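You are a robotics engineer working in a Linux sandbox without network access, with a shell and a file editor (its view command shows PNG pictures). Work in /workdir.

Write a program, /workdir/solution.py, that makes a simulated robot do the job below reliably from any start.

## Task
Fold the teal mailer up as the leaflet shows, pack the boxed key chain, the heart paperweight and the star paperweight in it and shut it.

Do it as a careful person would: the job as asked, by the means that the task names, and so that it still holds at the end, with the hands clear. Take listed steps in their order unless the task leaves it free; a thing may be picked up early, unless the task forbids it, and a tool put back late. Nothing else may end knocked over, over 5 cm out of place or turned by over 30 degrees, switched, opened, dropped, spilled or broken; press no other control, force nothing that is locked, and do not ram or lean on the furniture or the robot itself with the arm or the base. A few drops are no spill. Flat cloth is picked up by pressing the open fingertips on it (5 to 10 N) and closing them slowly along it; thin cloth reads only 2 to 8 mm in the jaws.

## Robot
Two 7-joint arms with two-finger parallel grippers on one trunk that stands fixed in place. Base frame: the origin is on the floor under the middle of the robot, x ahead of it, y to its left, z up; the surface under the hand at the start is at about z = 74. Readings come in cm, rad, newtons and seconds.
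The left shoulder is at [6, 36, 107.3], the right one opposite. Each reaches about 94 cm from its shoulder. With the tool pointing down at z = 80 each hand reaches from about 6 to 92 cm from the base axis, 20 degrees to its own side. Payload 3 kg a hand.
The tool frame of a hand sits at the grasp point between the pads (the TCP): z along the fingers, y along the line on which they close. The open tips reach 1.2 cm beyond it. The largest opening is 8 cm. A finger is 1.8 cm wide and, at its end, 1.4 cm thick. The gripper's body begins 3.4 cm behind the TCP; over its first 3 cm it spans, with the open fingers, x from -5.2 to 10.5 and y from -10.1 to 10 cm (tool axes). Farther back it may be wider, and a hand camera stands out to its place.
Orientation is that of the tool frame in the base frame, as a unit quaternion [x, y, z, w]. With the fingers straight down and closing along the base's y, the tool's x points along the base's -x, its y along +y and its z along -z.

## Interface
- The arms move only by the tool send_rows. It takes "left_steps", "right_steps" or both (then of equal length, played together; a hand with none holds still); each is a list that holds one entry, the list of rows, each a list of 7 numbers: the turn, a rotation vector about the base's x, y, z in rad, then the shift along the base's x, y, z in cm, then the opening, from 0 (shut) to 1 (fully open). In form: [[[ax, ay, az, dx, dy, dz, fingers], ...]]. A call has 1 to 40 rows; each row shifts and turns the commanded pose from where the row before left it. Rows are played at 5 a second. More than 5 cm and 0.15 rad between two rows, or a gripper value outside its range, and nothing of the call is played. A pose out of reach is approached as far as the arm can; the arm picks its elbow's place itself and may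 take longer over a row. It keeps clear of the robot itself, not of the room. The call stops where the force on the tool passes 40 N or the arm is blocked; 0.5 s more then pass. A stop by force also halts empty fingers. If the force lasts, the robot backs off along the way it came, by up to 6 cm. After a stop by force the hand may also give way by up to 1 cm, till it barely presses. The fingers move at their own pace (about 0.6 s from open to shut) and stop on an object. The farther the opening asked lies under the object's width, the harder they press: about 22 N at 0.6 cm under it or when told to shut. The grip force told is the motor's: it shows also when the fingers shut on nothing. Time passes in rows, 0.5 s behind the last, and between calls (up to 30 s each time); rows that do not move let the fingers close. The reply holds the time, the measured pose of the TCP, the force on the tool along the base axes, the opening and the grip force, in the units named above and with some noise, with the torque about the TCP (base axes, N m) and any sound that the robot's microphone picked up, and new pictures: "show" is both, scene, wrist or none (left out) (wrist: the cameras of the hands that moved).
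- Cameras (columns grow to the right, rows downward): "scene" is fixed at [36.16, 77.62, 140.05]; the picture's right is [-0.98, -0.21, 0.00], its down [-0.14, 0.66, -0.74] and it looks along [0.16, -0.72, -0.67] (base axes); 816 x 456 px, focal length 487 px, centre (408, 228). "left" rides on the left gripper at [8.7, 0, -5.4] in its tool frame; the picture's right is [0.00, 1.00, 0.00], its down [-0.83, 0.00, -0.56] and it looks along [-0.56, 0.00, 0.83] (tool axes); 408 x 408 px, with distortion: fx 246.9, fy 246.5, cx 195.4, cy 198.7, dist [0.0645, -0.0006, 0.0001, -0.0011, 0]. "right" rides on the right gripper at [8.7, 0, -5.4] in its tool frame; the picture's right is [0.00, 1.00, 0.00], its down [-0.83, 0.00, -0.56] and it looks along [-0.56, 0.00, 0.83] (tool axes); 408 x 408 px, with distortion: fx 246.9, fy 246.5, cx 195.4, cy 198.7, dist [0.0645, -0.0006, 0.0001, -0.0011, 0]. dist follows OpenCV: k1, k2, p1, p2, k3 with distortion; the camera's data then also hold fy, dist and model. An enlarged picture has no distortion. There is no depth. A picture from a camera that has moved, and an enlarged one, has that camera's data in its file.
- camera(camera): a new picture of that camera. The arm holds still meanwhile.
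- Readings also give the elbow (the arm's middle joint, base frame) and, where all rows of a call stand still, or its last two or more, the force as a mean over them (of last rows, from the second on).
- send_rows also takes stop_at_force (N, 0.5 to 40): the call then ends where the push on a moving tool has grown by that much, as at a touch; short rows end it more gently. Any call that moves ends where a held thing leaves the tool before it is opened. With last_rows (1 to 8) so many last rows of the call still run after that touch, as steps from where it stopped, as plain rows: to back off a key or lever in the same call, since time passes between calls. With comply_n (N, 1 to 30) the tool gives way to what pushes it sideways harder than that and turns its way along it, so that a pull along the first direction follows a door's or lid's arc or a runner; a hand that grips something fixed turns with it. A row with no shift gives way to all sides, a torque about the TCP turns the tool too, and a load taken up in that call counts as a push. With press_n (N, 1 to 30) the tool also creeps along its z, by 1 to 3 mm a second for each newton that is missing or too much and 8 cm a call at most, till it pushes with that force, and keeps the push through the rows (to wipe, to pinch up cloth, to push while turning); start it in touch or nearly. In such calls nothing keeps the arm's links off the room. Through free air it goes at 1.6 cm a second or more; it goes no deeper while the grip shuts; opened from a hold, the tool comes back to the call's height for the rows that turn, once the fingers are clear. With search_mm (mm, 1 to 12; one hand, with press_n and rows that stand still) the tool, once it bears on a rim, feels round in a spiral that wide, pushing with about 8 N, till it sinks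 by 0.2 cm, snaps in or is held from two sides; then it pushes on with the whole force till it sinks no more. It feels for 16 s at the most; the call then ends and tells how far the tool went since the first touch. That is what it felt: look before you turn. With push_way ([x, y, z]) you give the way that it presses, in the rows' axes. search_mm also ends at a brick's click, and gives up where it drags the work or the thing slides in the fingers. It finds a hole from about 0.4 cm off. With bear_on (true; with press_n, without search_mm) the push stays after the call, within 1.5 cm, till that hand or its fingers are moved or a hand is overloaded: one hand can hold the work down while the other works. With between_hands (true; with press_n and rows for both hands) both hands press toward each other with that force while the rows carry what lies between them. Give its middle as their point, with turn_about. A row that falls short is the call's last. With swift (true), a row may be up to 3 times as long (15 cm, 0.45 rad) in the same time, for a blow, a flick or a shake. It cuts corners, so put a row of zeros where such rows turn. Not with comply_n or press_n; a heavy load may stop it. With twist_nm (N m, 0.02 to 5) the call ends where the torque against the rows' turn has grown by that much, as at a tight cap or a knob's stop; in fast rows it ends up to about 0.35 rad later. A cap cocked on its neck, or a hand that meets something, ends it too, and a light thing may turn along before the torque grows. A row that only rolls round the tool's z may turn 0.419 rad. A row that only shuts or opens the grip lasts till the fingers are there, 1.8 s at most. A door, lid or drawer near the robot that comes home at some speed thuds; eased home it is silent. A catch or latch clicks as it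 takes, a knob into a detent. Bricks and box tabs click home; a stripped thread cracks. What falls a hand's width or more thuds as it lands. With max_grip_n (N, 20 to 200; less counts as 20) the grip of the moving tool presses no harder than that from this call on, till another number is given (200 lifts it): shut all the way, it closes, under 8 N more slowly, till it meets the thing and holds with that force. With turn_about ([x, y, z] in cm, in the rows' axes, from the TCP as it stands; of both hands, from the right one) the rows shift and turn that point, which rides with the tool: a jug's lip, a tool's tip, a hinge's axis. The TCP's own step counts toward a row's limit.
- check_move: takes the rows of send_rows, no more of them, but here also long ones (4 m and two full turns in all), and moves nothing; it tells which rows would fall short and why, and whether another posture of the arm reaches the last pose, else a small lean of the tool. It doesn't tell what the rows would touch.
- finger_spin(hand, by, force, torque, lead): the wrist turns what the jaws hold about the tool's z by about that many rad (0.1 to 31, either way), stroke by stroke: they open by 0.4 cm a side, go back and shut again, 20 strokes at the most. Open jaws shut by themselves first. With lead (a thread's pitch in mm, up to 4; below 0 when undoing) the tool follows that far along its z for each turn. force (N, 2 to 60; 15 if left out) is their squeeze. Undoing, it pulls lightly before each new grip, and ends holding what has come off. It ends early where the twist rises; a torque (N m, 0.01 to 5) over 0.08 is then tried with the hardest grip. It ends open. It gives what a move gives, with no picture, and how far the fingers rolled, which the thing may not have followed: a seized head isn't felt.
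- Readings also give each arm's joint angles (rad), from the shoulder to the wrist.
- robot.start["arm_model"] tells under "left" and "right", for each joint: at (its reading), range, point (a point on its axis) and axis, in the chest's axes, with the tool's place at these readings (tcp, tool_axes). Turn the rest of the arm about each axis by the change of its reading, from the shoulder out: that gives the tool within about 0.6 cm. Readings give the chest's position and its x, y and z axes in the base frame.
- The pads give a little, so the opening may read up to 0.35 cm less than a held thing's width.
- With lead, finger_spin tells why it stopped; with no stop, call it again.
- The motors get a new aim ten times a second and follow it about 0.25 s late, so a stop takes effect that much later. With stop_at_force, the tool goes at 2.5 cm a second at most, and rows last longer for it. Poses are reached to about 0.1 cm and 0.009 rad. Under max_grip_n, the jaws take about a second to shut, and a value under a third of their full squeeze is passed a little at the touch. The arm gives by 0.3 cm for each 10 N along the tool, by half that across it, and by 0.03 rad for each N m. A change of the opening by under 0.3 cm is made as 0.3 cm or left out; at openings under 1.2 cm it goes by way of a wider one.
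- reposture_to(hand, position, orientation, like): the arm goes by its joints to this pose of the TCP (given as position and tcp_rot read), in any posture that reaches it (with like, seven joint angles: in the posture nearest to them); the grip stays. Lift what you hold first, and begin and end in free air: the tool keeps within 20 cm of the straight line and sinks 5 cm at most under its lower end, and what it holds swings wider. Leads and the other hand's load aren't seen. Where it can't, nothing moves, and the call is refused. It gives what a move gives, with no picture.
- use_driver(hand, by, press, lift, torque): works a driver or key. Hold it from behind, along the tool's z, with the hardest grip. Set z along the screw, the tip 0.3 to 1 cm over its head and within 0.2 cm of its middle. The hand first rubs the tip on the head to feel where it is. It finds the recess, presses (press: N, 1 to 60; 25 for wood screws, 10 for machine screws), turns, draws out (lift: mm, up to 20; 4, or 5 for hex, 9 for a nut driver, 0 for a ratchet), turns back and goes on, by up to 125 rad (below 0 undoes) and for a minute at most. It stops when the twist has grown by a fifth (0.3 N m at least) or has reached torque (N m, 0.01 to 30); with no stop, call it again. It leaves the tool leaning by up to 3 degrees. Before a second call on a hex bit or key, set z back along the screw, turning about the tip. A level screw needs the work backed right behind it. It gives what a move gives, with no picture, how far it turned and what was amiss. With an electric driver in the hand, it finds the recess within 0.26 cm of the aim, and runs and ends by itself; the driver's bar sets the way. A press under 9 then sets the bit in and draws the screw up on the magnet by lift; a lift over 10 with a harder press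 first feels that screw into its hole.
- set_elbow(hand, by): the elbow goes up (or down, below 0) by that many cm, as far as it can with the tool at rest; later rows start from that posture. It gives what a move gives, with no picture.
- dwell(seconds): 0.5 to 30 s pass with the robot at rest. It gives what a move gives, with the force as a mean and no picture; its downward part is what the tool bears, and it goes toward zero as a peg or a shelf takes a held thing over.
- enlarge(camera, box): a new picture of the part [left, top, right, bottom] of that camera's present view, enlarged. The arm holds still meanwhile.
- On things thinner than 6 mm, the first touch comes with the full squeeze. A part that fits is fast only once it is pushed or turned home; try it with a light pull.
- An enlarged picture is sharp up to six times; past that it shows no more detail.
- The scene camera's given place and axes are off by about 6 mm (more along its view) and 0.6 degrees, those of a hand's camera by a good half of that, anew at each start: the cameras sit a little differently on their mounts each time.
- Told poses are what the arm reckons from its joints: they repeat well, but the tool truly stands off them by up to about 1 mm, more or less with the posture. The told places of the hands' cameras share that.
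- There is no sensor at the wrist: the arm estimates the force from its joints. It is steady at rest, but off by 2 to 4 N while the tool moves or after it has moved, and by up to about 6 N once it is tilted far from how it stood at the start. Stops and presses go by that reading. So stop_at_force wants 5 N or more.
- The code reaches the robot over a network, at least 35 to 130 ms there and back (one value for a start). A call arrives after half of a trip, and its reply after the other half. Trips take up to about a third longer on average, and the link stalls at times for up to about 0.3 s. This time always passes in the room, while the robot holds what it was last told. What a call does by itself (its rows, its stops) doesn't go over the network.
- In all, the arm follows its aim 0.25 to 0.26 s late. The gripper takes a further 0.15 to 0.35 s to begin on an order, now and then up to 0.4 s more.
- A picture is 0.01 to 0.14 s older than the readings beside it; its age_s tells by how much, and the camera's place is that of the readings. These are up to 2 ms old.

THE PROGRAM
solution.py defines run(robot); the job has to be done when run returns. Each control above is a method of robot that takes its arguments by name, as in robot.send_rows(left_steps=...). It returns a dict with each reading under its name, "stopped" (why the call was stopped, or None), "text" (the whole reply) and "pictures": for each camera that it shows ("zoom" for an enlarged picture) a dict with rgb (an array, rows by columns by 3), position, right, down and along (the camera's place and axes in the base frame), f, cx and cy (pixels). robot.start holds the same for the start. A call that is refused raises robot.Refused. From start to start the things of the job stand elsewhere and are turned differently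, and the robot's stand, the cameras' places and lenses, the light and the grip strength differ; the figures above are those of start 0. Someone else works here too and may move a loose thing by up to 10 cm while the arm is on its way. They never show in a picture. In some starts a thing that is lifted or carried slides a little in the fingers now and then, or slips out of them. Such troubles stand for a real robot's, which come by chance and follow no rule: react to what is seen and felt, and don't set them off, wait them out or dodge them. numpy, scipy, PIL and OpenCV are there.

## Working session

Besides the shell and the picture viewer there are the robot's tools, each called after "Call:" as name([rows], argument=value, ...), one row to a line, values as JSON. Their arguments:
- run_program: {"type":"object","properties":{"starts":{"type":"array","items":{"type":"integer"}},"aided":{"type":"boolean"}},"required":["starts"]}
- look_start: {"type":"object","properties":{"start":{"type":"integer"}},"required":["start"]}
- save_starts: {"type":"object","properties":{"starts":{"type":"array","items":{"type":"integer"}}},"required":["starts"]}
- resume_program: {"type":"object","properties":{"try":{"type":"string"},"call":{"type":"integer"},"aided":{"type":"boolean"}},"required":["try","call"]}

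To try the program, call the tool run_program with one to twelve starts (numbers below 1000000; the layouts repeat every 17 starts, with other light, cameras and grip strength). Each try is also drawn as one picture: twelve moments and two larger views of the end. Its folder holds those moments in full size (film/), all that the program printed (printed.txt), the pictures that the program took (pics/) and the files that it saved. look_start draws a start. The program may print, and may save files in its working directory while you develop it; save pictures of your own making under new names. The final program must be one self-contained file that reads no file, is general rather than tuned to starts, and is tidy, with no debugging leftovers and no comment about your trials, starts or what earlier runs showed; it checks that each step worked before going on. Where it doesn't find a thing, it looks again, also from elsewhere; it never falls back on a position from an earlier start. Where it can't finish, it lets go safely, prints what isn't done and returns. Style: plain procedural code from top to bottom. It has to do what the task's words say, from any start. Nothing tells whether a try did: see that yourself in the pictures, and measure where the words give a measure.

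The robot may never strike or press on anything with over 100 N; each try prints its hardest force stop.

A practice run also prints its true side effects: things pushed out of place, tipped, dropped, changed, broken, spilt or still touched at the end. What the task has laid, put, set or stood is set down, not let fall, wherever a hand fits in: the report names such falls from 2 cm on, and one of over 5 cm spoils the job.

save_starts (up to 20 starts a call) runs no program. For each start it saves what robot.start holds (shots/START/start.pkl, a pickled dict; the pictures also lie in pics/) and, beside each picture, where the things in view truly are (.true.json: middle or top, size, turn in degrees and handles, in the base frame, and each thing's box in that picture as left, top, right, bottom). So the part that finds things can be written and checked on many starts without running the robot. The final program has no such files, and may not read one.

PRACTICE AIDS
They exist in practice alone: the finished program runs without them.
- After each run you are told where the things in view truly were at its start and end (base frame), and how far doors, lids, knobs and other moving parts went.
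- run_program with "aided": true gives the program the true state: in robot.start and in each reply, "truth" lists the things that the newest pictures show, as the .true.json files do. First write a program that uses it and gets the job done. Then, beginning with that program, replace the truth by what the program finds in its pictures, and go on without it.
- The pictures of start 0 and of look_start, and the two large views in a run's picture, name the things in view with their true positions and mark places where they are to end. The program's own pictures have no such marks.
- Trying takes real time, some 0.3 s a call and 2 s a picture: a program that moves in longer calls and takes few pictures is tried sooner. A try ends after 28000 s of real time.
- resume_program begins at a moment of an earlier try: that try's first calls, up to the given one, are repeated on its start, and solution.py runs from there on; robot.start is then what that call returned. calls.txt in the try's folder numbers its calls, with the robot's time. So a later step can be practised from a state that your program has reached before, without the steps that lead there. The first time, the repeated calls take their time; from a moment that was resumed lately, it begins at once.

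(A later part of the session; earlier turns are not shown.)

View /workdir/tmp/a.png

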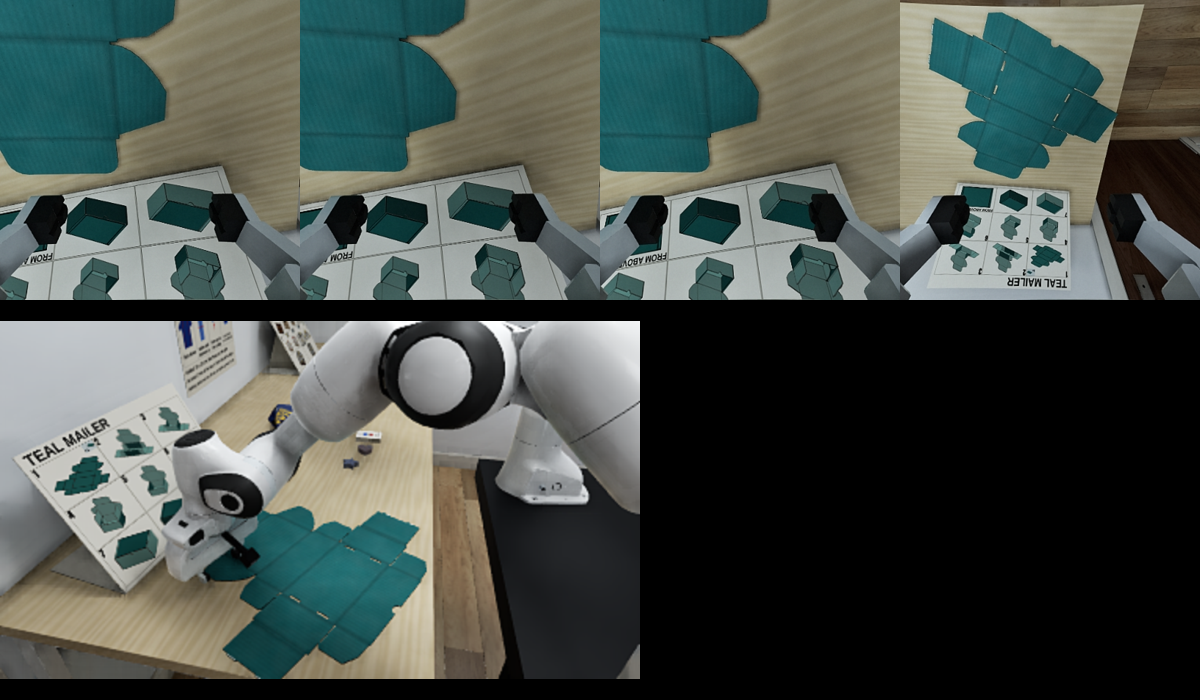

